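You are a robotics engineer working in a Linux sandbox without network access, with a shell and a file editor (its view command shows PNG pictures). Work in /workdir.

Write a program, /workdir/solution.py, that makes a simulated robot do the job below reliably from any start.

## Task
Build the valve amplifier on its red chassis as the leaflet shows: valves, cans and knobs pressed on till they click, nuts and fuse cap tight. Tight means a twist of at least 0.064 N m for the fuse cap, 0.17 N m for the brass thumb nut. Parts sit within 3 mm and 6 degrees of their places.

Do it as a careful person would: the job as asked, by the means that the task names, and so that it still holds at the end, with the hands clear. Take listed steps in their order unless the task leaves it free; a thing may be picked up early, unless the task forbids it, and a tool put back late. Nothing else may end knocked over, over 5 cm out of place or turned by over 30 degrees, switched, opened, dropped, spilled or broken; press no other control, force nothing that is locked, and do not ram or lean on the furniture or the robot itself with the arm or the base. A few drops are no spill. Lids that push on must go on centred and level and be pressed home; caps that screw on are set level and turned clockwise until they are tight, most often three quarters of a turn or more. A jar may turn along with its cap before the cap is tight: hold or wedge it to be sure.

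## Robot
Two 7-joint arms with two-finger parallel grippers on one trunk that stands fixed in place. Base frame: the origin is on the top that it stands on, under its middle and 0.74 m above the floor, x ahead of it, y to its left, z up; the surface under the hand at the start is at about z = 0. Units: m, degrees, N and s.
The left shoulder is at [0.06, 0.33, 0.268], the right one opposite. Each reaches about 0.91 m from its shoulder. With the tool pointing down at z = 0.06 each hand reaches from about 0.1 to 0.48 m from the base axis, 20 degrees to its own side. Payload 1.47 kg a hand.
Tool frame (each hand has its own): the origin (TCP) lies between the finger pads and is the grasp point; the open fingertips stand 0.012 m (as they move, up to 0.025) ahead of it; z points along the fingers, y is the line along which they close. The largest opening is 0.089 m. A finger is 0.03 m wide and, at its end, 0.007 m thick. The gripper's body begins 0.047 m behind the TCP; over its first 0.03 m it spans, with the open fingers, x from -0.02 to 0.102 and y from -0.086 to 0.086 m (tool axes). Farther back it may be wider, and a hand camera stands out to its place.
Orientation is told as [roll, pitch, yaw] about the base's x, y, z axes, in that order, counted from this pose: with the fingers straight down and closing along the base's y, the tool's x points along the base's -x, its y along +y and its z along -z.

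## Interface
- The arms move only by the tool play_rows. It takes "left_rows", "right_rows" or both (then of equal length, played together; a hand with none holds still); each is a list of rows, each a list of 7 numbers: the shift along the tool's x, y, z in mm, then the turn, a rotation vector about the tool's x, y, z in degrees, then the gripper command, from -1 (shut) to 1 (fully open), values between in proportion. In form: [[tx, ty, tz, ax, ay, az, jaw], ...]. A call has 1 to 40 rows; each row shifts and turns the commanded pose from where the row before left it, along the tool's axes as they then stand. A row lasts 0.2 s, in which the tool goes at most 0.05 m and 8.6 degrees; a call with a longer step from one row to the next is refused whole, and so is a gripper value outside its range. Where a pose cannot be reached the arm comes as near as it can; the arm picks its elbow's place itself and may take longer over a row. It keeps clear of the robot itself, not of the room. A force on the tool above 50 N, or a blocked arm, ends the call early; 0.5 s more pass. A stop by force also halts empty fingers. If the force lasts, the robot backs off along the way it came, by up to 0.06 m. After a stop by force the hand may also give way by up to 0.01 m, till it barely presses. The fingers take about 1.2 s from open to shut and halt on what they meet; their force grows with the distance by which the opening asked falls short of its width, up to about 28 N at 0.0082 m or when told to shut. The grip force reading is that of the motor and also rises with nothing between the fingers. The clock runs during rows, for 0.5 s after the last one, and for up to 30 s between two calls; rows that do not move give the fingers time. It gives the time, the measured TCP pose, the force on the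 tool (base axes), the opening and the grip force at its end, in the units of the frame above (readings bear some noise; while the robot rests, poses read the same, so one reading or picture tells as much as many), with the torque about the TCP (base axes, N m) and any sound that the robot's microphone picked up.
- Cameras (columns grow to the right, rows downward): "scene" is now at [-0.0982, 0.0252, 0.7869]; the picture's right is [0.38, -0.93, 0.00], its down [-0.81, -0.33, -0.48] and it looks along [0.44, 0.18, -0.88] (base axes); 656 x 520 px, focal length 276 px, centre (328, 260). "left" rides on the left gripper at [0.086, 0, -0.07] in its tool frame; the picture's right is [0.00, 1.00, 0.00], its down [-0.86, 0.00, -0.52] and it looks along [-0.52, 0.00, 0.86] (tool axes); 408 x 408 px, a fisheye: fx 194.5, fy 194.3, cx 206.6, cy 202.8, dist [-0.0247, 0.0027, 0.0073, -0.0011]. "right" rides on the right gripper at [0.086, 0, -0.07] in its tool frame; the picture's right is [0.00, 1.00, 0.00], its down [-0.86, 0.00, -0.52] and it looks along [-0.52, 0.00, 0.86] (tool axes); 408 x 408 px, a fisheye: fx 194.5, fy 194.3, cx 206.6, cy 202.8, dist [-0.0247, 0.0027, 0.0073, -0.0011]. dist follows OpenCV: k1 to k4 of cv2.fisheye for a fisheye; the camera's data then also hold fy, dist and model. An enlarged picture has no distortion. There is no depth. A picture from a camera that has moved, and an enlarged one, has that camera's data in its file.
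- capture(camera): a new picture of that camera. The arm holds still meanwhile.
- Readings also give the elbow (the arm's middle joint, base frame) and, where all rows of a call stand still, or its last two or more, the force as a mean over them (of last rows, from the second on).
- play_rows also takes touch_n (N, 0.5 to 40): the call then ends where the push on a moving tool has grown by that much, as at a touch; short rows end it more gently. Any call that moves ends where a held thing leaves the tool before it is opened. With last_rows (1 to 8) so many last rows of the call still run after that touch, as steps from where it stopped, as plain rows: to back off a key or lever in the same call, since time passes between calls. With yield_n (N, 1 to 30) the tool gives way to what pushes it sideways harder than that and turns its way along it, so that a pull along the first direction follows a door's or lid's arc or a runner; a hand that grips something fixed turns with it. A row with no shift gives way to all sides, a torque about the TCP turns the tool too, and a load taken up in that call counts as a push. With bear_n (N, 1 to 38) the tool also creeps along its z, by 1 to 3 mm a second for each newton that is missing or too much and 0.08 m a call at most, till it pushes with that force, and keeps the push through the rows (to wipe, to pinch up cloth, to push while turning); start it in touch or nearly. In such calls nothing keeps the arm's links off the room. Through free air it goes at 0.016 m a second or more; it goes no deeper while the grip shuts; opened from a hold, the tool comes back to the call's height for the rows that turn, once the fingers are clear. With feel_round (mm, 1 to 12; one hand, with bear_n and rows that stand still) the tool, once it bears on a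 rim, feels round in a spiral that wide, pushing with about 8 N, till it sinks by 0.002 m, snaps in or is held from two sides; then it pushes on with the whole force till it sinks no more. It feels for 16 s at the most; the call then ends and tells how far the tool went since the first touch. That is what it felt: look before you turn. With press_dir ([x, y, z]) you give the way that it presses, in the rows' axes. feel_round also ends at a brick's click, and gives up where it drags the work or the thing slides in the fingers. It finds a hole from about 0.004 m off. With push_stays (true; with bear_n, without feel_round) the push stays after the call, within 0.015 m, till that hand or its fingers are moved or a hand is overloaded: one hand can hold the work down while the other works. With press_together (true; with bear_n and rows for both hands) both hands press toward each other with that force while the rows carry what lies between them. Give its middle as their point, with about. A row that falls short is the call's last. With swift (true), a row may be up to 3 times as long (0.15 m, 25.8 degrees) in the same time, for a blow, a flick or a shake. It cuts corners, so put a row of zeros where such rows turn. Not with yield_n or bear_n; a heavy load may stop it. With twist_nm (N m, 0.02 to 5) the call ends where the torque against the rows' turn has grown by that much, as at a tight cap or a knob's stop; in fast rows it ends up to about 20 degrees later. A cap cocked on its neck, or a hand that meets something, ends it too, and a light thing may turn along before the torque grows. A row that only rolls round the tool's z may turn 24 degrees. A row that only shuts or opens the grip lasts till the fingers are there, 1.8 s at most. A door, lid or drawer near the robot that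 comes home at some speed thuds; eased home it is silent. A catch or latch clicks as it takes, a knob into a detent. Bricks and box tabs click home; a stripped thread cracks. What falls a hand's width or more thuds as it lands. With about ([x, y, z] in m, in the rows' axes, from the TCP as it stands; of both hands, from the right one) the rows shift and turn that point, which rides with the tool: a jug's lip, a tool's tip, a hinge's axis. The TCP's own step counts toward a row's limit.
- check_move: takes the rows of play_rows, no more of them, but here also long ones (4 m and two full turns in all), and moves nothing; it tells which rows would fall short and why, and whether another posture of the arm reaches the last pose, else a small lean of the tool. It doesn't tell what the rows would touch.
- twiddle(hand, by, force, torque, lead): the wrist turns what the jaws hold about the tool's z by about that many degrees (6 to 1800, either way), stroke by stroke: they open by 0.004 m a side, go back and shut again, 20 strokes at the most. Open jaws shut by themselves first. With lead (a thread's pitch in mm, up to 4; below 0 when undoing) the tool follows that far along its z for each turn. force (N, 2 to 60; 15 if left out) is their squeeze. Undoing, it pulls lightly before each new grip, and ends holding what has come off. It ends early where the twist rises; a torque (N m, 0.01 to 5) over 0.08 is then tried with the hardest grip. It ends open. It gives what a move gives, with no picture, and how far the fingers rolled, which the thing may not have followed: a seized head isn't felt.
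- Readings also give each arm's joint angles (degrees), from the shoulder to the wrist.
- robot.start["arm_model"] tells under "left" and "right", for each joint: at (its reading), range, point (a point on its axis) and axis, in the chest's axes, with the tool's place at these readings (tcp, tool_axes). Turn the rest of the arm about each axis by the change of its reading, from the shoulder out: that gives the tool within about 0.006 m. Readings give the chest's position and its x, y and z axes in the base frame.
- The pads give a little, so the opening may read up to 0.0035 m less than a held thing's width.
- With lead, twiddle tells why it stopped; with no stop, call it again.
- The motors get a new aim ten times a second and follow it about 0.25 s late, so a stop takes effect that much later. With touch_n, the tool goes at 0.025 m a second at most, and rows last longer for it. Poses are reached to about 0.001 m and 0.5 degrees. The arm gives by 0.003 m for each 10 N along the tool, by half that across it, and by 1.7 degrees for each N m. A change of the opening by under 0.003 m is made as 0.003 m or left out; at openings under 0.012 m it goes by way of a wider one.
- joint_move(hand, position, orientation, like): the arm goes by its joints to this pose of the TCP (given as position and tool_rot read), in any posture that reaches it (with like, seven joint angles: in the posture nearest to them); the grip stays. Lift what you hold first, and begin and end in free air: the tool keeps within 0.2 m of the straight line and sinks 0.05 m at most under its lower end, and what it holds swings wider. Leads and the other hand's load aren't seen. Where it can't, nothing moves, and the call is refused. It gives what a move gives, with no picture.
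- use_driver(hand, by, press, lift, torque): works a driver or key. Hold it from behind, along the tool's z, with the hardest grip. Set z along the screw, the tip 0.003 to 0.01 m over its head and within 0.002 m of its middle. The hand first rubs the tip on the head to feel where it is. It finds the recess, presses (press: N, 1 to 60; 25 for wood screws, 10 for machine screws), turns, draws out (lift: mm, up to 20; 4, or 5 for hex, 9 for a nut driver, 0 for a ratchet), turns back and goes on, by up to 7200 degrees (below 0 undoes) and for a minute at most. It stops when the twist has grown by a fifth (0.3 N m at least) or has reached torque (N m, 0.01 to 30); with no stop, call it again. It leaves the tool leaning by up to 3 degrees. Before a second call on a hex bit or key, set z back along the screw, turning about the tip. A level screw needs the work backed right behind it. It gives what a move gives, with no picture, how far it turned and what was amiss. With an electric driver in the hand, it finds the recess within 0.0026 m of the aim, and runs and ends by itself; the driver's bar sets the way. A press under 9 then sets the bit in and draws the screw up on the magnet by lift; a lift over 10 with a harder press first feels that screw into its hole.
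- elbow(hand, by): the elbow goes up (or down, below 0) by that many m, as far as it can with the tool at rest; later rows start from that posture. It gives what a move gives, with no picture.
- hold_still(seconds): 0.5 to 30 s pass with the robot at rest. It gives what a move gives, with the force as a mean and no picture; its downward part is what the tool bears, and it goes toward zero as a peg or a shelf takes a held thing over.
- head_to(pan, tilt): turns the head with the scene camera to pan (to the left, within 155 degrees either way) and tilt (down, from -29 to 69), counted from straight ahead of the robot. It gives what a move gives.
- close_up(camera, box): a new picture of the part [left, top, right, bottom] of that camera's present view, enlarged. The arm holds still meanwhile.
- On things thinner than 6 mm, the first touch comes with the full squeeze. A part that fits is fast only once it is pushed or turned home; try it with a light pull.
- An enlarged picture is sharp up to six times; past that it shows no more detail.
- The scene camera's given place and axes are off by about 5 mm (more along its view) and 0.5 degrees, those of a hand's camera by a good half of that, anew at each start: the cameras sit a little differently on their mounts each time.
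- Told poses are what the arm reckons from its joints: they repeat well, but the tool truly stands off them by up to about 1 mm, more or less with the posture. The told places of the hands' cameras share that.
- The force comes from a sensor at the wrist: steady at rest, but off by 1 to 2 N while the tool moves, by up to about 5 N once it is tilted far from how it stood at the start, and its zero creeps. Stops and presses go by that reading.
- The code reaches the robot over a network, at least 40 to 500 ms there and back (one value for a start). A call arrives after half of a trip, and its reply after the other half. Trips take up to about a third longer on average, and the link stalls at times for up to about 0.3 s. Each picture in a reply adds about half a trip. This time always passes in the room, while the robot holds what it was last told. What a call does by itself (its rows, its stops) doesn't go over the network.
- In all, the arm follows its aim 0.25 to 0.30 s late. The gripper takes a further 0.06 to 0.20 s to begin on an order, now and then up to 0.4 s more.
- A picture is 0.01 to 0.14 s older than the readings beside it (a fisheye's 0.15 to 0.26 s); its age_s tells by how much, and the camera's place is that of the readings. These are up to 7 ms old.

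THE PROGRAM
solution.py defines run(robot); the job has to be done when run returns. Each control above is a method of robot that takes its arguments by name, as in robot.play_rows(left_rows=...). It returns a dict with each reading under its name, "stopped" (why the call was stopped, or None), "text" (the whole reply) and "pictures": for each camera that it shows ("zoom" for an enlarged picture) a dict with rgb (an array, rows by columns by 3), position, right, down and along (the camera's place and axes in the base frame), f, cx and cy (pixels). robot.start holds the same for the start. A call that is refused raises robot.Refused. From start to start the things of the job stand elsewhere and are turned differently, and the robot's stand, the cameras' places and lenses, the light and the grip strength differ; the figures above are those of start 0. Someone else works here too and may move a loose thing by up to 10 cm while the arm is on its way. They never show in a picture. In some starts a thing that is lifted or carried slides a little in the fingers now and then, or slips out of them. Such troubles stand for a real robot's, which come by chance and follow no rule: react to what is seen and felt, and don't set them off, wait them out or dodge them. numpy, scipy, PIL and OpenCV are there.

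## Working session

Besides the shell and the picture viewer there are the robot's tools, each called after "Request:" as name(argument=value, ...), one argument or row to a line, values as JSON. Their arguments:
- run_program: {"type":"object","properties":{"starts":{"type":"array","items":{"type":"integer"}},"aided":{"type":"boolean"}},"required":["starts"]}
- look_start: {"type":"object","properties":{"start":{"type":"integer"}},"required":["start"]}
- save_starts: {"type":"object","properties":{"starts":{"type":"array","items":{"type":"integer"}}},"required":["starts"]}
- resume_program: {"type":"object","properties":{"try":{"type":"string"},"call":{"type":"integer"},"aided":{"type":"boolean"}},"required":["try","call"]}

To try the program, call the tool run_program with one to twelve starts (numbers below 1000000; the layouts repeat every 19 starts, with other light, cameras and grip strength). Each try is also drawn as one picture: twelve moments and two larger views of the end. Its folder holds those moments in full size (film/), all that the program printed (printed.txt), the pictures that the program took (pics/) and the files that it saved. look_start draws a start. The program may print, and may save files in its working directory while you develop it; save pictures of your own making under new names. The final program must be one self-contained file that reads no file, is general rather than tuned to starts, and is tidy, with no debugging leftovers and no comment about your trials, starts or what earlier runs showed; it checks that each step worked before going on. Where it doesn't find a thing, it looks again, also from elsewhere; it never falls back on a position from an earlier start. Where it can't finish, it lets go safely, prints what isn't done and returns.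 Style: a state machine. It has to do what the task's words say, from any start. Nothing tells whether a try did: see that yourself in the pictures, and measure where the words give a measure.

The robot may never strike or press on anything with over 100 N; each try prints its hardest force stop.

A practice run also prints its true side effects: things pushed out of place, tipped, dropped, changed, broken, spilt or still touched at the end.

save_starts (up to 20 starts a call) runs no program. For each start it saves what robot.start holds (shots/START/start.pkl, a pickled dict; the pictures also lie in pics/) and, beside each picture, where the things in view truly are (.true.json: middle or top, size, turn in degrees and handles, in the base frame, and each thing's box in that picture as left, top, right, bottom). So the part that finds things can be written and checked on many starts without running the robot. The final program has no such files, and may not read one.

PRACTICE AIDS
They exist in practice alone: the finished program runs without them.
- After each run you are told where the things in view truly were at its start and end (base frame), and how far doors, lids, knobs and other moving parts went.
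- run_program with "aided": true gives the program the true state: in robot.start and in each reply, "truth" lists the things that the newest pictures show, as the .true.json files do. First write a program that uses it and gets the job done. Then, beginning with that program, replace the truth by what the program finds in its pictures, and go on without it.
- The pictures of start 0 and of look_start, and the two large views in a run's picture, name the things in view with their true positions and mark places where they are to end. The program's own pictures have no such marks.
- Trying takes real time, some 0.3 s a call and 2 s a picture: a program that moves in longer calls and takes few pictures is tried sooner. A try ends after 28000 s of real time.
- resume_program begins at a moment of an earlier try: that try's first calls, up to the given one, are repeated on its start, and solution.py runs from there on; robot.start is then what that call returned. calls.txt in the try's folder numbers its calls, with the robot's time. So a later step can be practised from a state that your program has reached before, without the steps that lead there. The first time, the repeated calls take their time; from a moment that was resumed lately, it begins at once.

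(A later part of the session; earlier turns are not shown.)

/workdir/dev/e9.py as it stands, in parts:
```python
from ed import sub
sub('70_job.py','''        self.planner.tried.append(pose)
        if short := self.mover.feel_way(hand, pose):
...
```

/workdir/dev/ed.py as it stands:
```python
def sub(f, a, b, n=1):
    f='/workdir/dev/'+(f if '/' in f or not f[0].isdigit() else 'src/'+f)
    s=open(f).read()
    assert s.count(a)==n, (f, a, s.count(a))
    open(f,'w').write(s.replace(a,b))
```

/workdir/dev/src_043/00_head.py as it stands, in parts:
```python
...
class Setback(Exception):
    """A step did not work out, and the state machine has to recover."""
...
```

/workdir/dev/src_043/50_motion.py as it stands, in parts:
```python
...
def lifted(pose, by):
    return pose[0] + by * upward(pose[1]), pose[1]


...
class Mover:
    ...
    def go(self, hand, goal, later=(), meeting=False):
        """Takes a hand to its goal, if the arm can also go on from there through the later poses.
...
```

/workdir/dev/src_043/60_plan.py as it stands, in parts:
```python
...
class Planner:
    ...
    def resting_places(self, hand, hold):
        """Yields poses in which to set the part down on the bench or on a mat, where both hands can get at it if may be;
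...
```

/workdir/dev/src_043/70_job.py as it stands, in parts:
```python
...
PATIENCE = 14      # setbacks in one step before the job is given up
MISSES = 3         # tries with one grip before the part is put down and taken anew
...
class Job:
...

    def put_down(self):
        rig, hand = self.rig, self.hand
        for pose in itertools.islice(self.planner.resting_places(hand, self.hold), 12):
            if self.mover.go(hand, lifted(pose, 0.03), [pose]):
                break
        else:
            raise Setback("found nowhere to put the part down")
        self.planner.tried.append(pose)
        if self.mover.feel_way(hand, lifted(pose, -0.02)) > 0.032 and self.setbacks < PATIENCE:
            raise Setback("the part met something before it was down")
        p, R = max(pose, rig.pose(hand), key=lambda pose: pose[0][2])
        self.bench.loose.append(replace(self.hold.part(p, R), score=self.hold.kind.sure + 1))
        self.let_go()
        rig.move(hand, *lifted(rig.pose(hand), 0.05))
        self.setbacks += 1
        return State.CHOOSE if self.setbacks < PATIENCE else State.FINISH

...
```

```bash
cd /workdir/dev; cat src/55_eyes.py; cat r1.py
```

```text
# ---------------------------------------------------------------------------------------------- looking round

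SIDES = (np.array([0.25, -0.12, 0]), np.array([0.29, 0.5, 0]))
MIDDLE = np.array([0.28, 0.22, 0])
OUTSKIRTS = (np.array([0.25, -0.45, 0]), np.array([0.28, 0.8, 0]), np.array([0.1, 0.0, 0]))


def corners(middle, half):
    return middle + half * np.array([[-1, -1, 0], [-1, 1, 0], [1, -1, 0], [1, 1, 0]])


def nearer_hand(point):
    return "left" if point[1] > 0.17 else "right"


class Eyes:
    """Keeps the picture of the bench up to date by looking at it with the hand cameras."""

    def __init__(self, rig, bench, mover):
        self.rig, self.bench, self.mover = rig, bench, mover

    def view(self, hand, middle, half):
        """A view of a level square, less what the robot, the leaflet and the amplifier hide of it."""
        rig, bench = self.rig, self.bench
        tiles = corners(middle, half / 2) if half > 0.15 else [middle]
        pictures = [rig.photograph(hand, corners(tile, half / np.sqrt(len(tiles)) + 0.005)) for tile in tiles]
        view = View(pictures, rig.cameras[hand], middle, half, np.clip(half / 200, 0.0003, 0.0007))
        for points in (*np.split(finger_points(rig.opening(hand)), 2), BODY_POINTS[BODY_POINTS[:, 0] < 0.04]):
            view.hide(placed(points, *rig.pose(hand)))
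        arms = rig.arms[hand].links(rig.joints(hand))[:2] + rig.arms[OTHER[hand]].links(rig.joints(OTHER[hand]))
        for solid in bench.tall_solids() + [replace(link, half=link.half * [0.8, 0.8, 1]) for link in arms]:
            points = solid.surface(0.02)
            view.hide(points if solid is bench.leaflet else points[points[:, 2] > max(middle[2], (DECK - 1) * MM)])
        return view

    def views(self, middle, half, azimuth, slant, distance):
        """Two views of a level square from opposite sides."""
        hand, views = nearer_hand(middle), []
        marks = np.vstack([middle, corners(middle, 0.6 * half)])
        if (self.rig.pose(hand)[0] - middle) @ heading(azimuth) < 0:
            azimuth += 180
        for side in (azimuth, azimuth + 180):
            self.mover.look_at(hand, marks, side, slant, distance, side if half > 0.15 else None)
            views.append(self.view(hand, middle, half))
        if half > 0.15:
            self.rig.cameras[hand].wood = np.mean([view.wood for view in views], 0)
        return views

    def survey(self, middle, half, kinds, azimuth=0):
        """Finds the parts of these kinds on a square of the bench or of the amplifier."""
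        views = self.views(middle, half, azimuth, 16 if half > 0.15 else 24, max(2 * half, 0.27))
        if half > 0.15:
            self.bench.note_boards(Patch(views, middle, half))
        self.bench.note_parts(self.bench.patch(views, middle, half), kinds)

    def inspect(self, part):
        """A close look at both ends of a part. Gives the part as it is seen then, or None if it is not there."""
        half = part.kind.length / 2 + 0.025
        across_arm = bearing(part.centre - self.rig.arms[nearer_hand(part.centre)].foot) + 90
        azimuth = bearing(part.axis) if abs(part.axis[2]) < 0.8 and part.kind is not GUARD else across_arm
        views = self.views(part.centre, min(half, 0.15), azimuth, 28, max(0.22, 2 * half))
        patch = self.bench.patch(views, part.centre, half)
        return self.bench.note_again(part, map(patch.settled, patch.candidates(part.kind, [part])))

    def find_chassis(self):
        """Looks for the red chassis from high up, and for the leaflet behind it; its dials tell how it is turned."""
        rig, bench = self.rig, self.bench
        bench.lost = True
        for middle, azimuth in itertools.product((MIDDLE, *SIDES), (180, 90)):
            hand = next((who for who in OTHER if len(self.mover.load[who])), "left" if middle[1] > 0.3 else "right")
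            self.mover.look_at(hand, corners(middle, 0.1), azimuth, 15, 0.475, azimuth)
            ahead = middle + [0.05, 0, 0]
            view = View([rig.photograph(hand, corners(ahead + 0.04 * UP, 0.21))], rig.cameras[hand], ahead, 0.36, 0.001)
            bench.leaflet = bench.leaflet or find_leaflet(view)
            if bench.leaflet:
                view.hide(bench.leaflet.surface(0.05))
            for _, (x, y, _), yaw in Patch([view], middle, 0.2).rectangles("red", 0.27, 0.17, DECK * MM)[:2]:
                guess = Chassis(x, y, yaw)
                if len(self.mover.load[hand]):
                    self.face_dials(hand, guess)
                sighting = self.sighting(hand, guess, np.arange(-6, 7, 2))
                if len(sighting[2]) >= 2:
                    chassis, miss = fit_chassis(guess, [sighting], rig.cameras, False)
                    if miss < 0.002:
                        bench.chassis, bench.lost = chassis, False
                        return sighting
        raise Setback("the chassis was not found")

    def sighting(self, hand, chassis, turns=(0,)):
        picture = self.rig.photograph(hand, chassis.dial_strip())
        return hand, picture, find_dials(picture, self.rig.cameras[hand].error, chassis, turns)

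    def face_dials(self, hand, chassis):
        self.mover.look_at(hand, chassis.dial_marks(), chassis.yaw - 90, 12, 0.26, strict=16, field=40)

    def calibrate(self, hand, sightings):
        """Sees the dials from three sides, which tells where the camera truly sits on the hand."""
        marks = self.bench.chassis.dial_marks()
        outward = bearing(marks.mean(0) - self.rig.arms[hand].foot)
        for turn, slant, distance in ((-100, 5, 0.25), (0, 18, 0.33), (100, 5, 0.25)):
            self.mover.look_at(hand, marks, outward + turn, slant, distance, outward + turn)
            sightings.append(self.sighting(hand, self.bench.chassis))
        if sum(len(dials) for _, _, dials in sightings[-3:]) < 6:
            raise Setback("the dials did not show")
        self.bench.chassis, miss = fit_chassis(self.bench.chassis, sightings, self.rig.cameras, True)
        if miss > 0.003:
            raise Setback("the chassis was moved while it was being measured")

    def check_chassis(self, hand):
        """Takes a new look at the dials, as the chassis stands loose."""
        bench = self.bench
        for _ in range(2):
            self.face_dials(hand, bench.chassis)
            sighting = self.sighting(hand, bench.chassis, (0, -2, 2))
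            if len(sighting[2]) >= 2:
                seen, miss = fit_chassis(bench.chassis, [sighting], self.rig.cameras, False)
                if miss < 0.001:
                    bench.chassis, bench.lost = bench.chassis.updated(seen), False
                    return
            self.find_chassis()
        raise Setback("the dials did not show")

    def check_hold(self, hand, hold):
        """How the part lies in the fingers now, as the hand's own camera sees it; it may have slid or tipped."""
        (p, R), camera, kind = self.rig.pose(hand), self.rig.cameras[hand], hold.kind
        centre, eye = p + R @ hold.centre, p + R @ camera.place
        if self.bench.hides(centre, eye):
            return hold
        half, axes = min(kind.length / 2 + kind.radius / 2, 0.045) + 0.012, frame(eye - centre, R[:, 1])
        view = View([self.rig.photograph(hand, corners(0, half) @ axes.T + centre)], camera, centre, half, half / 200, axes)
        changes = np.zeros((1, 3))
        for blur, step, counts, keep in ((1, 1, (8, 6, 3), 8), (0.5, 0.4, (2, 2, 2), 3), (0.3, 0.15, (2, 2, 2), 1)):
            around = np.stack(grid(*(np.arange(-count, count + 1) for count in counts)), 1) * step * [1.4, 1.4, 4]
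            changes = (changes[:, None] + around).reshape(-1, 3)
            tried = hold.slipped(changes)
            scores = agreement(kind, p + tried.centre @ R.T, tried.axis @ R.T, [view], blur * MM, 0) - hold.toll(changes)
            changes = changes[np.argsort(-scores)[:keep]]
        return hold.slipped(changes[0]) if scores.max() > 0.26 and marked(changes[0]) else hold
# usage: r1.py run:n,n,n run:n ... -> sheet of recorded pictures
from lib import *
import cv2
ims=[]
for a in sys.argv[1:]:
    run,ns=a.split(':'); rec={r['n']:r for r in pickle.load(open(glob.glob(f'/workdir/runs/{run}/rec.pkl')[0],'rb'))}
    if ns.isalpha() or '_' in ns: ns=[n for n,r in rec.items() if r['tag']==ns]
    else: ns=map(int,ns.split(','))
    for n in ns:
        im=cv2.resize(rec[n]['pic']['rgb'],(int(os.environ.get("W",300)),)*2,interpolation=cv2.INTER_AREA); cv2.putText(im,f'{run[-3:]}:{n}',(2,12),0,.45,(255,0,255),1,cv2.LINE_AA); ims.append(im)
sheet(ims)
```

```bash
cd /workdir/dev; W=380 python r1.py 045_start450:59,69,74,102,113 045_start431:69
```

```text
Traceback (most recent call last):
  File "/workdir/dev/r1.py", line 10, in <module>
    im=cv2.resize(rec[n]['pic']['rgb'],(int(os.environ.get("W",300)),)*2,interpolation=cv2.INTER_AREA); cv2.putText(im,f'{run[-3:]}:{n}',(2,12),0,.45,(255,0,255),1,cv2.LINE_AA); ims.append(im)
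                  ~~~^^^
KeyError: 69
```

View /workdir/pics/m.png

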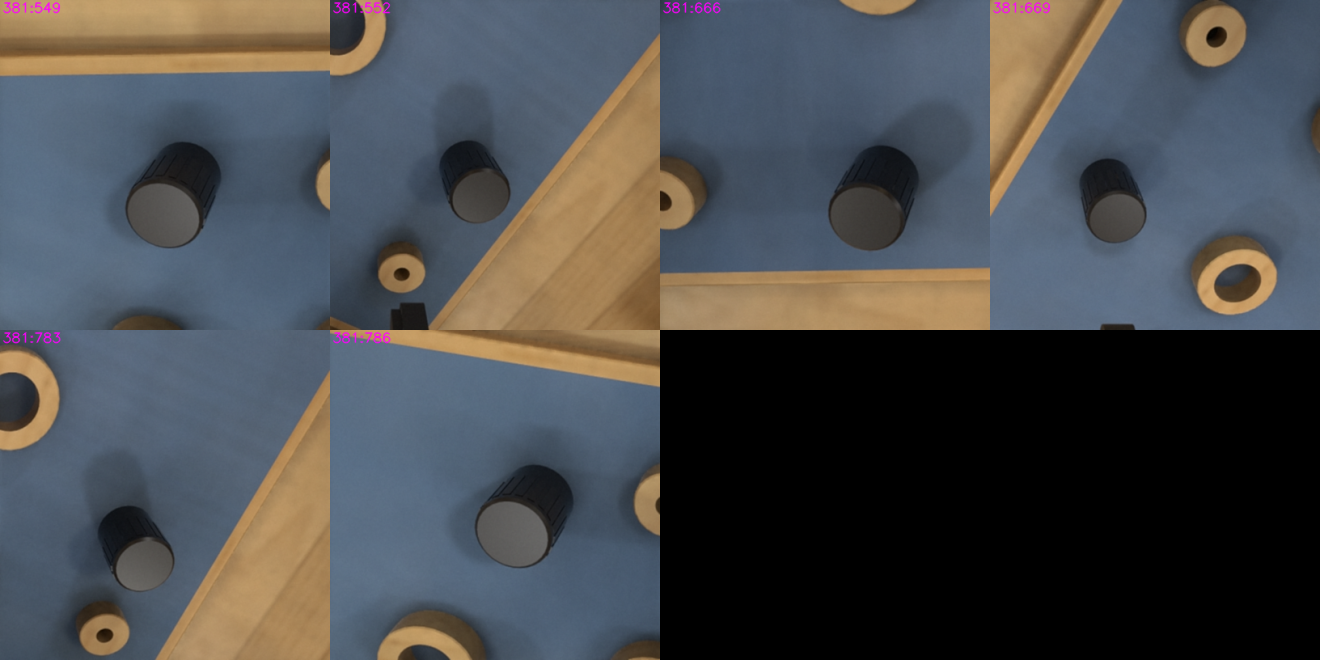

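```bash
cd /workdir/dev; W=330 python r1.py 045_start450:59,69,74,102,113 045_start431:check_hold; cd ../runs; for s in 393 412 431 469 488 507 526; do grep -A3 -m1 "== PICK rect" 045_start$s/log.txt >/dev/null; awk '/== PICK rect/{c=1} c&&/right=1  R|right=2  R/{print FILENAME, $0; k++; if(k==2) exit}' 045_start$s/log.txt | grep -o "^045_start[0-9]*\|w[0-9.]*/[0-9.]*" | tr '\n' ' '; grep -m1 HOLD 045_start$s/log.txt | cut -c1-150; done
```

```text
   [68] HOLD phi-90[-33,-3]x-18  err[0.6 0.3 1.3] tilt 45/47 -> phi-90[-33,-3]x-18  err[0.6 0.3 1.3] tilt 45/47
   [68] HOLD phi-90[-32,-2]x-17  err[-0.3 -0.4  0.4] tilt 45/47 -> phi-90[-32,-2]x-17  err[-0.3 -0.4  0.4] tilt 45/47
   [68] HOLD phi-90[-32,-2]x-17  err[-0.4 -0.5  0.1] tilt 45/47 -> phi-90[-32,-2]x-17  err[-0.4 -0.5  0.1] tilt 45/47
   [68] HOLD phi-90[-33,-3]x-18  err[-0.2 -1.3 -2. ] tilt 45/45 -> phi-90[-33,-3]x-18  err[-0.2 -1.3 -2. ] tilt 45/45
   [68] HOLD phi-90[-33,-3]x-18  err[-0.2 -0.6  0.7] tilt 45/47 -> phi-90[-33,-3]x-18  err[-0.2 -0.6  0.7] tilt 45/47
   [68] HOLD phi-90[-33,-3]x-18  err[-0.2 -0.5 -0.6] tilt 45/47 -> phi-90[-33,-3]x-18  err[-0.2 -0.5 -0.6] tilt 45/47
   [68] HOLD phi-90[-32,-2]x-17  err[ 0.3 -0.4 -0.8] tilt 45/45 -> phi-90[-32,-2]x-17  err[ 0.3 -0.4 -0.8] tilt 45/45
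```

View /workdir/pics/m.png

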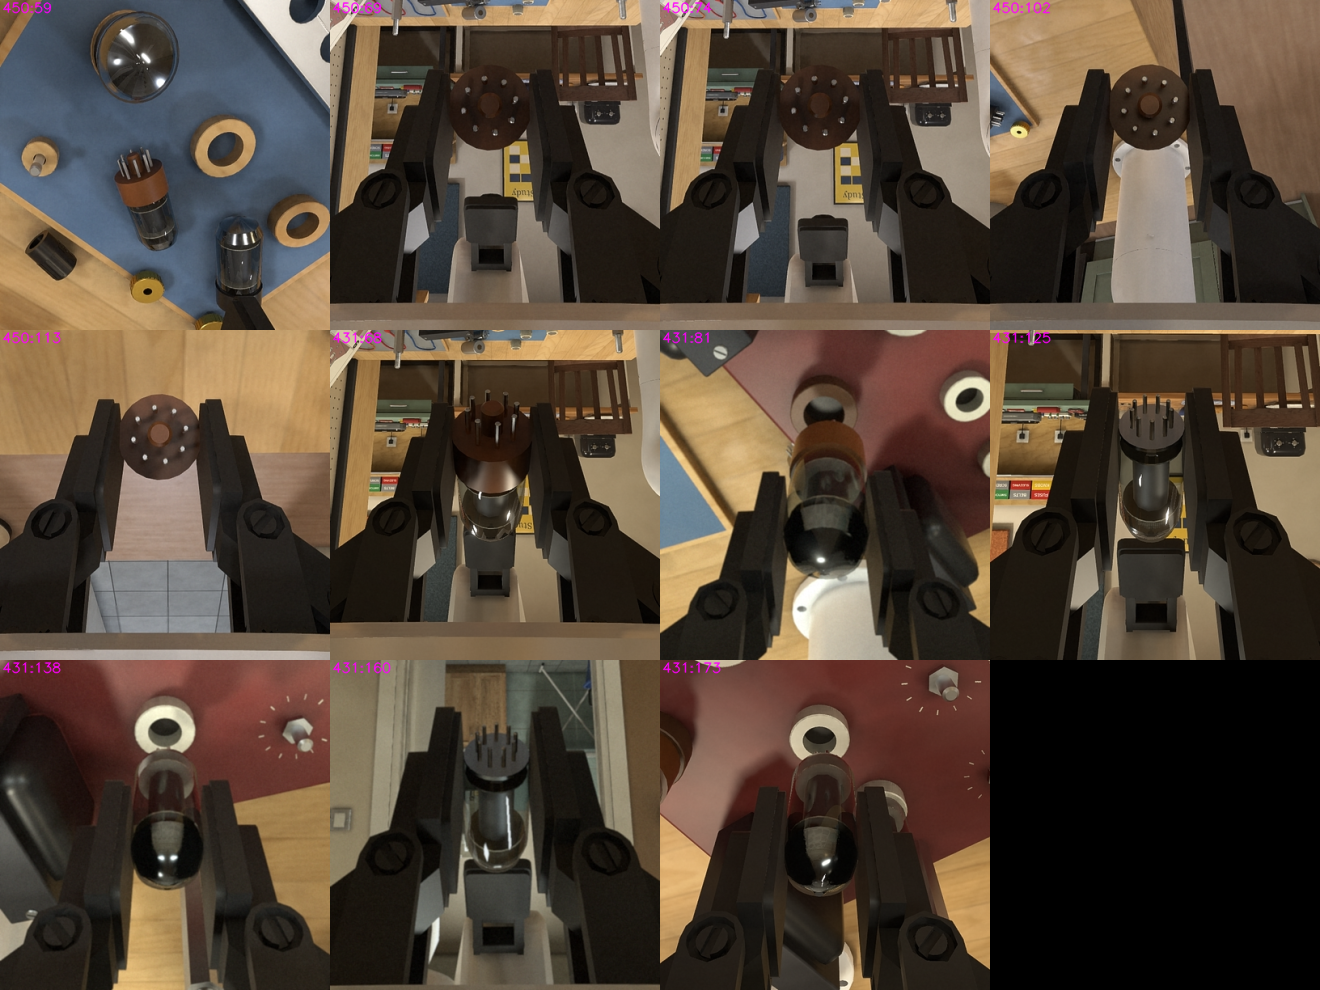

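```bash
cd /workdir/dev; python - <<'E'
from ed import sub
sub('70_job.py','''    def put_down(self):
        rig, hand = self.rig, self.hand
        for pose in itertools.islice(self.planner.resting_places(hand, self.hold), 12):
            if self.mover.go(hand, lifted(pose, 0.03), [pose]):''','''    def put_down(self):
        """Sets the part down on a free spot. If it touches too early on two spots, it sticks out of the fingers, and is down."""
        rig, hand = self.rig, self.hand
        for pose in itertools.islice(self.planner.resting_places(hand, self.hold), 12):
            if self.mover.go(hand, lifted(pose, 0.05), [pose]):''')
sub('70_job.py','''> 0.032 and self.setbacks < PATIENCE:
            raise Setback("the part met''','''> 0.032 and self.misses <= MISSES:
            self.misses = MISSES + 1
            raise Setback("the part met''')
E
bash mk.sh 'CFG.update(bad=12,tmax=900,steps=[0])'; cat src/50_motion.py
```

```text
2535 ../solution.py
# ---------------------------------------------------------------------------------------------- getting about

NO_POINTS = np.zeros((0, 3))
FAIRWAY = 0.32   # the x at which there is the most room between the robot and the back of the bench
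CEILING = 0.42   # the height above which the hands do not go
TUCK = 25        # the first joint's angle in an arm that is tucked in


def stacked(poses):
    return np.array([p for p, _ in poses]), np.array([R for _, R in poses])


def upward(R):
    """The steepest way up that leads out between the fingers."""
    return unit(UP - R[..., 2:, 1] * R[..., 1])


def lifted(pose, by):
    return pose[0] + by * upward(pose[1]), pose[1]


def drawn_back(pose, by):
    return pose[0] - by * pose[1][:, 2], pose[1]


def swung(pose, pivot, angles):
    """The pose turned clockwise by each of the angles about an upright line."""
    return [(pivot + turn @ (pose[0] - pivot), turn @ pose[1]) for turn in rotation(-np.outer(angles, UP))]


class Mover:
    """Takes the hands from place to place, clear of everything that is known to stand on the bench."""

    def __init__(self, rig, bench):
        self.rig, self.bench = rig, bench
        self.load = {hand: NO_POINTS for hand in OTHER}   # the skin of what each hand holds, in tool axes

    def park_pose(self, hand):
        direction, distance, height = PARK[hand]
        return self.rig.arms[hand].foot + distance * heading(direction) + height * UP, pointing_down(direction)

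    def parked(self, hand):
        return np.linalg.norm(self.rig.pose(hand)[0] - self.park_pose(hand)[0]) < 0.02

    def wound_up(self, hand):
        q = self.rig.joints(hand)
        return abs(q[2]) > 45 or q[3] > 175

    def parked_joints(self, hand, tucked=False):
        """An arm that is tucked in has its shoulder turned clockwise, so that its housing points away from the work."""
        q = self.rig.arms[hand].solve(*stacked([self.park_pose(hand)]))[0][0]
        if tucked:
            q[0], q[2] = TUCK, q[0] - TUCK
        return q

    def needs_tuck(self, hand, point):
        """Whether the point is so close to the other arm's foot that the hand only gets there with that arm tucked in."""
        return hand == "right" and np.linalg.norm((point - self.rig.arms["left"].foot)[:2]) < 0.21

    def obstacles(self, hand, but=None, point=None):
        """What stands on the bench, and the other arm as it stands while the hand works (at the point)."""
        other, tucked = OTHER[hand], point is not None and self.needs_tuck(hand, point)
        q = self.rig.joints(other) if self.parked(other) and not tucked else self.parked_joints(other, tucked)
        return self.bench.solids(but) + self.rig.arms[other].links(q)

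    def skin(self, hand):
        return np.vstack([hand_points(max(self.rig.jaws[hand], self.rig.opening(hand))), self.load[hand]])

    def sweep(self, hand, start, end):
        """Poses from one to another by way of evenly turning joints, which keeps within the joints' limits;
        but the way neither sags nor bulges toward the back of the bench."""
        arm = self.rig.arms[hand]
        q, ease = arm.solve(*stacked([start, end]))
        if ease[1] < -20:
            return None
        roll = self.rig.joints(hand)[6]
        q[0, 6] = roll + wrap(q[0, 6] - roll)
        for count in range(1, 80):
            share = np.linspace(0, 1, count + 1)
            p, R = arm.forward(q[0] + share[:, None] * (q[1] - q[0]))[:2]
            chord = np.linspace(p[0], p[-1], count + 1)
            p[:, 0], p[:, 2] = np.minimum(p[:, 0], np.maximum(chord[:, 0], FAIRWAY)), np.maximum(p[:, 2], chord[:, 2])
            turns = np.linalg.norm(rotation_vector(R[1:] @ np.swapaxes(R[:-1], 1, 2)), axis=1)
            if np.linalg.norm(np.diff(p, axis=0), axis=1).max() < 0.075 and turns.max() < 20:
                return [*zip(p[1:-1], R[1:-1]), end]
        return None

    def raised(self, hand, pose, points, height):
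        """The pose lifted until all the points are above the height, and drawn in as far as reach demands."""
        p, R = pose
        arm = self.rig.arms[hand]
        lift = max(0.0, height - placed(points, p, R)[:, 2].min())
        options = p + lift * UP + np.linspace(0, lift, 8)[:, None] * unit((arm.foot - p) * [1, 1, 0])
        ease = arm.solve(options, np.tile(R, (8, 1, 1)))[1]
        return options[np.argmax(ease > 0)], R

    def load_room(self, hand, poses):
        """The least room between a hand's load and the arms. The controller does not know of the load."""
        if not len(self.load[hand]):
            return np.inf
        arm, (p, R) = self.rig.arms[hand], stacked(poses)
        others = self.rig.arms[OTHER[hand]].links(self.rig.joints(OTHER[hand]))
        return min(clearance(points, others + arm.links(q)[:2]).min()
                   for points, q in zip(placed(self.load[hand][::3], p, R), arm.solve(p, R)[0]))

    def route(self, hand, goal, detour, beside):
        """A clear way to the goal (up, across and down, as low as the things on the bench allow), or None.
        The way across is drawn toward the fairway by the share of the detour."""
        start, points, solids = self.rig.pose(hand), self.skin(hand), [*self.bench.solids(), *beside]
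        at_ends = room(points, *stacked([start, goal]), solids).min() - 0.002
        for height in (0.07, 0.12, 0.175, 0.22, 0.29):
            high_start, high_goal = high = [self.raised(hand, pose, points, height) for pose in (start, goal)]
            wide_start, wide_goal = ((p + [detour * (FAIRWAY - p[0]), 0, 0], R) for p, R in high)
            across = self.sweep(hand, wide_start, wide_goal)
            if across is None:
                continue
            if detour:
                across = legs(high_start, [wide_start], 0.05) + across + legs(wide_goal, [high_goal], 0.05)
            level = [pose for a, b in itertools.pairwise([high_start, *across]) for pose in line(a, b, 0.02, 7)]
            upright = line(start, high_start, 0.015, 8) + line(high_goal, goal, 0.015, 8)
            if (room(points, *stacked(level), solids).min() >= (0.012 if height < 0.175 else min(0.012, at_ends))
                    and room(points, *stacked(upright), solids).min() >= min(0.003, at_ends)
                    and self.load_room(hand, level + upright) >= min(0, self.load_room(hand, [start]) - 0.002)):
                up = legs(start, [high_start], 0.05) if high_start[0][2] > start[0][2] else []
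                down = [high_goal] + line(high_goal, goal, 0.05, 8) if high_goal[0][2] > goal[0][2] else []
                return up + across + down + [goal]
        return None

    def travel(self, hand, goal, later=(), beside=()):
        """Takes the most direct of the clear ways in which the controller finds nothing amiss. Tells whether there was one."""
        for detour in (0, 0.4, 1):
            path = self.route(hand, goal, detour, beside)
            if path and self.rig.reaches(hand, path + legs(goal, later)):
                stopped = self.rig.follow(hand, path, swift=True)
                p, R = self.rig.pose(hand)
                if stopped or np.linalg.norm(p - goal[0]) > 0.008 or np.abs(R - goal[1]).max() > 0.06:
                    raise Setback(f"the {hand} hand did not get there: {stopped or 'out of reach'}")
                return True
        return False

    def hand_solids(self, hand):
        """Roughly the room that a hand and its load take up."""
        bunches = bunched(placed(self.skin(hand), *self.rig.pose(hand)))
        return [box((bunch.min(0) + bunch.max(0)) / 2, np.ptp(bunch, axis=0)) for bunch in bunches]

    def park(self, hand):
        """Takes a hand to its parking place; from high up by its joints, if there is no other way."""
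        rig, goal = self.rig, self.park_pose(hand)
        if not self.parked(hand) and not self.travel(hand, goal, beside=self.hand_solids(OTHER[hand])):
            rig.move(hand, *self.raised(hand, rig.pose(hand), self.skin(hand), 0.22))
            rig.move_by_joints(hand, goal, self.parked_joints(hand))

    def park_both(self):
        """Parks the hands, an empty one first."""
        for hand in sorted(OTHER, key=lambda hand: len(self.load[hand])):
            self.park(hand)

    def set_posture(self, hand, tucked=False):
        """Puts a parked arm's joints in order; the controller lets the elbow wander as the hand goes about.
        If it finds no way to do that, the raised elbow has to do."""
        rig, q = self.rig, self.parked_joints(hand, tucked)
        sunk = rig.arms[hand].forward(q[None])[2][0, 3, 2] - rig.reading[hand + "_elbow"][2]
        if sunk > 0.03:
            rig.call("elbow", hand=hand, by=float(sunk))
        with suppress(Setback):
            rig.move_by_joints(hand, rig.pose(hand), q)

    def make_room(self, hand, point):
        """Tucks the other arm in, if the hand is to work at a point that calls for it."""
        other = OTHER[hand]
        if self.needs_tuck(hand, point):
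            self.park(other)
            if abs(self.rig.joints(other)[0] - TUCK) > 10:
                self.set_posture(other, True)

    def go(self, hand, goal, later=(), meeting=False):
        """Takes a hand to its goal, if the arm can also go on from there through the later poses.
        The other hand is parked first, unless the two are meeting; so is this one, if its arm is too wound up to go."""
        if not meeting:
            self.park(OTHER[hand])
        for _ in range(2):
            if self.parked(hand) and self.wound_up(hand):
                self.set_posture(hand)
            if self.travel(hand, goal, later, self.hand_solids(OTHER[hand]) if meeting else ()):
                return True
            if self.parked(hand) or not self.wound_up(hand):
                break
            self.park(hand)
        return False

    def feel_way(self, hand, pose):
        """Goes straight to a pose, ready to stop at a touch. Gives the distance by which it fell short, if it did."""
        stopped = self.rig.move(hand, *pose, step=0.003, touch_n=4)
        short = np.linalg.norm(self.rig.pose(hand)[0] - pose[0])
        return short if stopped or short > 0.003 else 0.0

    def back_off(self, hand):
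        """Frees a hand that has no load from what it may grip, and draws it back from the other hand;
        or takes a hand up from whatever it is close to."""
        rig, empty = self.rig, not len(self.load[hand])
        if empty and rig.jaws[hand] == 0:
            rig.grip(hand, min(rig.opening(hand) + 0.008, FULL_OPENING))
        (p, R), points = rig.pose(hand), self.skin(hand)
        if np.linalg.norm(p - rig.pose(OTHER[hand])[0]) < 0.12:
            if empty:
                rig.move(hand, *drawn_back((p, R), 0.08))
        elif (room(points, p[None], R[None], self.bench.solids(), 0.03)[0] < 0.03
              and SHELF.distance(placed(points, p + 0.06 * UP, R)).min() > 0):
            rig.move(hand, *lifted((p, R), 0.06))

    def look_at(self, hand, marks, azimuth, slant, distance, facing=None, strict=4, field=56):
        """Points the hand down where its camera sees the marks from about this side, slant and distance.
        The stricter, the more of those it gives up to have every mark in sight and within the field (degrees)."""
        arm, camera = self.rig.arms[hand], self.rig.cameras[hand]
        facing = bearing(self.rig.pose(hand)[1][:, 0]) if facing is None else facing
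        swing, steep, far, turn = grid(np.arange(-60, 61, 20.0), [2.2, 1, 0.6, 0.2, -1, -2.2], [1, 1.25, 1.6], np.arange(-180, 180, 20.0))
        slants = np.radians(slant * steep)[:, None]
        eyes = marks.mean(0) + distance * far[:, None] * (np.sin(slants) * heading(azimuth + swing) + np.cos(slants) * UP)
        R = pointing_down(facing + turn)
        p = eyes - R @ camera.place
        points, solids, rays = self.skin(hand), self.obstacles(hand), unit((marks - eyes[:, None]) @ R)
        ease = np.where(p[:, 2] < CEILING, arm.solve(p, R)[1], 0)
        behind_hand = cKDTree(unit(points - camera.place)).query(rays)[0] < 0.05
        off_axis = angle_between(rays, camera.axes[:, 2])
        cost = (np.abs(swing) / 50 + 2 * np.abs(1 - steep) + 2 * (far - 1) + np.abs(turn) / 200 + shortfall(ease)
                + (strict * (behind_hand | (off_axis > field)) + (off_axis / 45) ** 3).mean(1))

        def hindrance(rows):
            sight = np.linspace(marks, eyes[rows, None], 40, axis=2)[:, :, 3:]
            blocked = clearance(sight, solids).min(2) < 0
            return strict * blocked.mean(1) + np.where(room(points, p[rows], R[rows], solids, 0.03) > 0.02, 0, np.inf)

        if not any(self.go(hand, (p[i], R[i])) for i, _ in itertools.islice(best_of(cost, p, R, hindrance), 12)):
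            raise Setback("found nowhere to look from")


def room(points, p, R, solids, limit=0.015):
    """For each pose, how much room the bench top and the solids leave round the points (tool axes)."""
    return np.minimum(gaps(points, p, R, solids, limit), (R[:, 2] @ points.T).min(1) + p[:, 2])


def best_of(cost, p, R, extra_cost):
    """Yields (index, total cost) of poses, best first. The extra cost, slow to work out, is only asked for
    where it can matter. A caller who asks for more did not like the last pose, so its likes are put back."""
    total, known = cost.astype(float), np.zeros(len(cost), bool)
    while len(total) and np.isfinite(total.min()):
        best = total.argmin()
        if known[best]:
            yield best, total[best]
            total += 0.7 * ((np.linalg.norm(p - p[best], axis=1) < 0.05) & (np.abs(R - R[best]).max((1, 2)) < 0.3))
            total[best] = np.inf
        else:
            rows = np.argsort(np.where(known, np.inf, total))[:min(60 + known.sum() // 2, 3000)]
            rows = rows[~known[rows] & np.isfinite(total[rows])]
            total[rows] += extra_cost(rows)
            known[rows] = True


def legs(start, poses, step=0.03):
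    """Straight, unhurried legs through the poses, with a halt at the end of each."""
    return [pose for a, b in itertools.pairwise([start, *poses]) for pose in line(a, b, step, 8) + [b]]


def shortfall(ease):
    """The cost of working near the limits of the joints."""
    return np.where(ease < 1, np.inf, np.maximum(0, 1 - ease / 12) ** 2)
```

Request:
run_program(
  starts=[450],
  aided=true,
)

```text
start 450: the program ran to its end; ended at 115 s after 92 calls; force stops 0; side effects: none; picture: runs/046_start450/film.png
truly, at the start (base frame, m): amplifier chassis middle [0.303, 0.228, 0.077], turned 16.0 degrees; fuse middle [0.23, 0.01, 0.025], turned -90.0 degrees; valve guard middle [0.375, -0.07, 0.02], turned -90.0 degrees; small valve middle [0.223, 0.313, 0.011], turned -80.0 degrees; screening can middle [0.357, 0.609, 0.021], turned -31.0 degrees; power valve middle [0.305, 0.01, 0.053], turned -90.0 degrees; small valve middle [0.345, 0.53, 0.02], turned -65.0 degrees; screening can middle [0.414, 0.43, 0.022], turned 66.0 degrees; power valve middle [0.257, -0.143, 0.024], turned 52.0 degrees; rectifier valve middle [0.251, -0.06, 0.024], turned -119.0 degrees; cream knob middle [0.259, 0.593, 0.019], turned 26.0 degrees; cream knob middle [0.196, 0.491, 0.019], turned -40.0 degrees; cream knob middle [0.244, 0.515, 0.019], turned -173.0 degrees; fuse cap middle [0.172, -0.041, 0.011], turned 170.0 degrees; brass thumb nut middle [0.199, -0.111, 0.016], turned -32.0 degrees; brass thumb nut middle [0.202, -0.183, 0.016], turned -162.0 degrees
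truly, at the end (base frame, m): amplifier chassis middle [0.303, 0.228, 0.077], turned 16.0 degrees; fuse middle [0.23, 0.01, 0.025], turned -90.0 degrees; valve guard middle [0.375, -0.07, 0.02], turned -90.0 degrees; small valve middle [0.223, 0.313, 0.011], turned -80.0 degrees; screening can middle [0.357, 0.609, 0.021], turned -31.0 degrees; power valve middle [0.305, 0.01, 0.053], turned -90.0 degrees; small valve middle [0.345, 0.53, 0.02], turned -65.0 degrees; screening can middle [0.414, 0.43, 0.022], turned 66.0 degrees; power valve middle [0.259, -0.145, 0.025], turned -30.0 degrees; rectifier valve middle [0.289, 0.282, 0.082], turned -111.0 degrees; cream knob middle [0.259, 0.593, 0.019], turned 26.0 degrees; cream knob middle [0.196, 0.491, 0.019], turned -40.0 degrees; cream knob middle [0.244, 0.515, 0.019], turned -173.0 degrees; fuse cap middle [0.172, -0.041, 0.011], turned 170.0 degrees; brass thumb nut middle [0.199, -0.111, 0.016], turned -32.0 degrees; brass thumb nut middle [0.202, -0.183, 0.016], turned -162.0 degrees
The amplifier is built.
end t=115 calls=92 real=216 cpu=28
```

```bash
cd /workdir/dev; ls -t *.py | head -20; sed -n 40,70p lib.py; grep -l "CFG\['start'\]\|start=" *.py | head; sed -n '100,104p' ../runs/045_start450/calls.txt | cut -c1-150
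```

```text
sim.py
k1.py
j4.py
dbg.py
e9.py
j3.py
e8.py
j2.py
j1.py
stat7.py
e4.py
stat6.py
fitc.py
e3.py
t9.py
stat5.py
wrap.py
e2.py
e1.py
stat4.py
    import types
    return types.SimpleNamespace(error=e,wood=np.array(wood))

def startof(S): return pickle.load(open(f'/workdir/shots/{S%19}/start.pkl','rb'))
def arms(S,ns):
    st=startof(S); return [ns['Arm'](st['arm_model'][h],st['chest position'],st['chest axes']) for h in('left','right')]
class FakeRobot:
    class Refused(Exception): pass
    def __init__(s,S): s.start=startof(S)
def world(S,ns):
    rig=ns['Rig'](FakeRobot(S)); b=ns['Bench'](rig.arms.values()); d=pickle.load(open(f'/workdir/dev/bench{S}.pkl','rb'))
    K={k.name:k for k in ns.values() if isinstance(k,(ns['Round'],ns['Plate']))}; P=ns['Part']
    b.chassis=ns['Chassis'](*d['chassis']); b.lost=False; b.leaflet=ns['Solid'](**d['leaflet']); b.cloth=d['cloth'] and ns['Solid'](**d['cloth'])
    b.boards={K[n]:P(K[n],c,a) for n,c,a in d['boards']}; b.loose=[P(K[n],c,a,s) for n,c,a,s in d['loose']]+b.in_stands(ns['FUSE'])
    return rig,b,ns['Mover'](rig,b)
feas.py
lib.py
sim.py
st.py
wrap.py
100 120.7 s check_move
101 123.2 s play_rows
102 123.2 s close_up
103 123.7 s check_move
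104 125.7 s play_rows
```

```bash
cd /workdir/dev; cat src/30_parts.py | cut -c1-170
```

```text
# ---------------------------------------------------------------------------------------------- the parts

# ranges of lightness, yellowness and redness (see tones and likeness), counted from those of the wooden bench top
COLOURS = {"wood": ((-1.0, 9), (-0.15, 0.17), (-0.16, 0.09)), "mat": ((-2.6, -0.5), (-9, -0.46), (-0.3, 0.03)),
           "green": ((-9, 9), (-9, 0.0), (-9, -0.33)), "dark": ((-9, -1.05), (-0.54, 0.7), (-0.3, 0.14)),
           "steel": ((-1.1, 9), (-0.47, -0.15), (-0.1, 0.1)), "cream": ((-0.7, 9), (-0.38, -0.1), (-0.12, 0.04)),
           "brown": ((-1.3, 9), (-0.3, 9), (0.1, 0.33)), "brass": ((-9, 9), (0.14, 9), (-9, -0.07)),
           "red": ((-9, 9), (-9, 9), (0.25, 9))}
COLOUR_RANGES = np.array(list(COLOURS.values()), np.float32)
BOARD = 0.009   # the height of the boards that the parts are laid out on


def spread_over(weights, count):
    """Indices of that many samples, spread evenly by weight."""
    sums = np.cumsum(weights, dtype=float)
    return np.searchsorted(sums, (np.arange(count) + 0.5) / count * sums[-1])


@dataclass(frozen=True, eq=False)
class Round:
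    """A kind of round part. Its profile runs from the middle of its foot to the middle of its top, each corner as
    (radius in mm, height in mm, colour of the face that ends there, whether the corner shows as a line)."""
    name: str
    colour: str
    profile: tuple
    rests: tuple   # the tilts at which it may come to rest
    sure: float    # the agreement with the pictures from which it counts as found
    doubt: float = 0.0   # how much more it takes if it seems to stand on end, as then it looks like many a thing

    @cached_property
    def corners(self):
        corners = np.array([(0, 0)] + [corner[:2] for corner in self.profile]) * MM
        return corners - [0, corners[:, 1].max() / 2]

    @cached_property
    def radius(self):
        return self.corners[:, 0].max()

    @cached_property
    def length(self):
        return 2 * self.corners[:, 1].max()

    def radius_at(self, z):
        return np.interp(z, self.corners[:, 1] + 1e-7 * np.arange(len(self.corners)), self.corners[:, 0], -1, -1)

    def underside(self, axes):
        """For each axis, the lowest points of the profile's corners and the two flanks, counted from the centre."""
        down = unit(axes * axes[:, 2:] - UP)[:, None]
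        flank = self.radius * np.cross(down, axes[:, None])
        return np.hstack([self.corners[:, :1] * down + self.corners[:, 1:] * axes[:, None], flank, -flank])

    def solids(self, centre, axis):
        return [rod(centre + low * axis, centre + high * axis, max(a, b))
                for (a, low), (b, high) in itertools.pairwise(self.corners) if high - low > MM]

    def struck(self, points, direction):
        """Whether rays from the points pass through it."""
        path = points[:, None] + np.arange(0.5 * MM, self.length + self.radius, 0.7 * MM)[:, None] * direction
        return (np.hypot(path[..., 0], path[..., 1]) < self.radius_at(path[..., 2]) - 0.25 * MM).any(1)

    def aspect(self, slant):
        """Even samples of the lines and faces that show to an eye in the x-z plane, at the slant from the axis:
        points on the lines, the ways across them, which of them are outline, points on faces, their colours."""
        eye = rotation([0, slant, 0]) @ UP
        ring = heading(np.arange(1.0, 360, 2))
        steps = np.diff(self.corners, axis=0)
        normals = [n * ring - m * UP for m, n in unit(steps)]
        lines, faces = [], []
        for k, (_, _, colour, sharp) in enumerate(self.profile):
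            radius, z = np.linspace(*self.corners[k:k + 2], 2 * int(np.linalg.norm(steps[k]) / MM) + 3)[1::2].T
            length = np.linalg.norm(steps[k]) / len(z)
            points = radius[:, None, None] * ring + z[:, None, None] * UP
            facing = normals[k] @ eye
            if colour:
                area = radius[:, None] * length * np.maximum(facing, 0)
                faces.append(np.c_[area.ravel(), points.reshape(-1, 3), np.full(area.size, list(COLOURS).index(colour))])
            for j in np.flatnonzero((facing * np.roll(facing, 1) < 0)):
                tangent = unit(steps[k, 0] * ring[j] + steps[k, 1] * UP) * length
                lines.append(np.c_[points[:, j], np.tile([*tangent, *normals[k][j]], (len(z), 1))])
            if k + 1 < len(steps):
                beyond, (radius, z) = normals[k + 1] @ eye, self.corners[k + 1]
                shows = (facing * beyond < 0) | (bool(sharp) & (np.maximum(facing, beyond) > 0))
                lines.append(np.c_[radius * ring + z * UP, np.cross(UP, ring) * radius * np.radians(2),
                                   normals[k] + normals[k + 1]][shows])
        points, tangents, outward = np.split(np.vstack(lines), 3, 1)
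        across = np.cross(tangents, eye)
        chosen = spread_over(np.linalg.norm(across, axis=1) * ~self.struck(points, eye), 72)
        points, across = points[chosen], unit(across[chosen] * np.sum(across * outward, 1)[chosen, None])
        outline = ~self.struck(points + MM * across - self.radius * eye, eye) & ~self.struck(points + MM * across, -eye)
        faces = np.vstack(faces)
        faces = faces[spread_over(faces[:, 0], 401)]
        faces = faces[spread_over(~self.struck(faces[:, 1:4], eye), 48)]
        return np.float32(points), np.float32(across), outline, np.float32(faces[:, 1:4]), faces[:, 4].astype(int)

    @cached_property
    def aspects(self):
        return [np.array(column) for column in zip(*(self.aspect(slant) for slant in np.arange(2, 181, 4)))]

    def showing(self, axes, toward):
        """For each pose, its own axes and its aspect to an eye in the given direction."""
        slant = (angle_between(axes, toward) / 4.001).astype(int)
        return frame(axes, toward + 1e-6), [column[slant] for column in self.aspects]


@dataclass(frozen=True, eq=False)
class Plate:
    """A kind of flat thing, with its axis along its x. All in mm, and counted from its centre."""
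    name: str
    colour: str
    size: tuple
    rim: float           # the width of its wooden rim
    holes: tuple = ()    # x, y, radius
    stands: tuple = ()   # x, y, radius, top
    blocks: tuple = ()   # x, y, length, width, top
    sure: float = 1.3
    roll: float = 0.0    # degrees about its length
    rests = (90,)
    doubt = 0.0

    @property
    def length(self):
        return self.size[0] * MM

    @property
    def radius(self):
        return self.size[1] * MM / 2

    def underside(self, axes):
        return np.linspace(-0.4, 0.4, 5)[:, None] * self.length * axes[:, None] - self.size[2] * MM / 2 * UP

    def axes(self, axis):
        return frame(UP - axis * axis[..., 2:], axis) @ rotation([self.roll, 0, 0])

    def solids(self, centre, axis):
        axes = self.axes(axis)
        return ([Solid(centre, axes, np.array(self.size) * MM / 2)]
                + [rod(centre + axes @ [x, y, 0] * MM, centre + axes @ [x, y, top] * MM, radius * MM)
                   for x, y, radius, top in self.stands]
                + [Solid(centre + axes @ [x, y, top / 2] * MM, axes, np.array([*size, top]) * MM / 2)
                   for x, y, *size, top in self.blocks])

    @cached_property
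    def aspect(self):
        half = np.array(self.size) / 2 - [self.rim, self.rim, 0]
        sides, ring = heading(np.arange(4) * 90.0), heading(np.arange(0, 360, 30.0))
        lines = [[*((side + along * np.cross(UP, side) + UP) * half), *side, 1] for side in sides
                 for along in np.linspace(-0.9, 0.9, int(np.abs(np.cross(UP, side)) @ half / 5) + 4)]
        lines += [[*(radius * way + [x, y, top]), *way, 0] for way in ring
                  for x, y, radius, top in self.stands + tuple((*hole, half[2]) for hole in self.holes)]
        faces = [[x * half[0], y * half[1], half[2], list(COLOURS).index(self.colour)]
                 for x in np.linspace(-0.95, 0.95, 12) for y in (-0.8, -0.6, 0.6, 0.8)]
        faces += [[*(0.8 * radius * way + [x, y, top]), list(COLOURS).index("wood")]
                  for x, y, radius, top in self.stands for way in ring]
        lines, faces = np.float32(lines), np.float32(faces)
        return lines[:, :3] * MM, lines[:, 3:6], lines[:, 6] > 0, faces[:, :3] * MM, faces[:, 3].astype(int)

    def showing(self, axes, toward):
        """As for a round part. Where it has no rim, the outline of a side that faces the eye is its lower edge."""
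        own, (points, across, outline, *faces) = self.axes(axes), self.aspect
        facing = outline & (self.rim == 0) & (np.einsum("ni,nij->nj", toward, own) @ across.T > 0)
        return own, (points - np.float32(facing[..., None] * self.size[2] * MM * UP), across, outline, *faces)


def valve(name, base, radius, length):
    """A valve with a base that is 1.2 mm wider all round than its glass."""
    pins = (9.5, 0, "steel", 0), (9.5, 11.5, "steel", 0)
    foot = (radius, 11.5, base, 1), (radius, 28.5, base, 1), (radius - 1.2, 28.5, base, 0)
    glass = (radius - 1.2, length - 13.5, "dark", 0), (radius - 4, length - 6.5, "dark", 0), (0, length, "dark", 0)
    return Round(name, "dark", pins + foot + glass, (90, 0), 0.78, 0.15)


RECTIFIER = valve("rectifier", "brown", 14.7, 71)
POWER_VALVE = valve("power valve", "dark", 15.6, 83)
SMALL_VALVE = Round("small valve", "dark", ((6, 0, "steel", 0), (6, 7, "steel", 0), (10.3, 7, "dark", 1), (10.3, 44, "dark", 0),
                                            (7.5, 50, "dark", 0), (0, 56, "dark", 0)), (90, 0), 0.88, 0.5)
CAN = Round("screening can", "steel", ((12.5, 0, None, 1), (14.2, 0, None, 1), (14.2, 63, "steel", 1), (5.5, 63, None, 1),
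                                       (0, 63, None, 0)), (90, 0, 180), 1.15, 0.15)
CAP = Round("fuse cap", "dark", ((7, 0, "dark", 1), (11, 0, None, 1), (11, 12, "dark", 0), (11.5, 12.5, "dark", 0),
                                 (11.5, 31, "dark", 0), (10.5, 32, "dark", 1), (0, 32, None, 0)), (90, 0, 180), 1.15)
KNOB = Round("knob", "cream", ((3.3, 0, "dark", 1), (11.5, 0, "cream", 1), (11.5, 12, "cream", 0), (10.3, 19, "cream", 1),
                               (8.3, 19, "cream", 1), (0, 19, "steel", 0)), (0, 30, 90, 180), 1.2)
NUT = Round("thumb nut", "brass", ((3, 0, "dark", 1), (6, 0, "brass", 1), (6, 4, "brass", 0), (12, 4, "brass", 1),
                                   (12, 14, "brass", 1), (3, 14, "brass", 1), (0, 14, "dark", 0)), (0, 25, 50, 90, 180), 1.2)
FUSE = Round("fuse", "steel", ((3.1, 0, "steel", 1), (3.1, 6, "steel", 1), (3.1, 26, None, 1), (3.1, 32, "steel", 1),
                               (0, 32, "steel", 0)), (90, 0), 0.8)
GUARD = Plate("valve guard", "steel", (260, 38, 6), 0,
              holes=(*((27 * k, 0, 7.9) for k in range(-3, 4)), *((x, 0, 3.5) for x, _ in POSTS)))
VALVE_BOARD = Plate("valve board", "mat", (219, 263, 9), 6.5, blocks=((75, -84, 50, 8, 12.5), (75, 84, 50, 8, 12.5)),
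                    stands=((-70, 80, 11, 17.5), (5, 80, 17.3, 17.5), (5, 0, 17.3, 17.5), (5, -80, 17.3, 17.5)))
CAN_BOARD = Plate("can board", "mat", (219, 209, 9), 6.5, stands=((0, 0, 13.7, 16.5), (0, -75, 13.7, 16.5)))
LEAD_BOARD = Plate("lead board", "steel", (251, 251, 9), 6.5, blocks=((0, 0, 200, 200, 12),), sure=1.0)
BOARDS = (VALVE_BOARD, CAN_BOARD, LEAD_BOARD)


@dataclass(eq=False)
class Part:
    kind: Round | Plate
    centre: np.ndarray
    axis: np.ndarray   # from its foot to its top
    score: float = 0.0
    roll: float = 0.0  # of the guard, if it has fallen on something

    @property
    def shape(self):
        return replace(self.kind, roll=self.roll) if self.roll else self.kind

    def solids(self):
        return self.shape.solids(self.centre, self.axis)

    def skin(self, step=0.005):
        return np.vstack([solid.surface(step) for solid in self.solids()])

    def distance(self, points):
        return clearance(points, self.solids())
```

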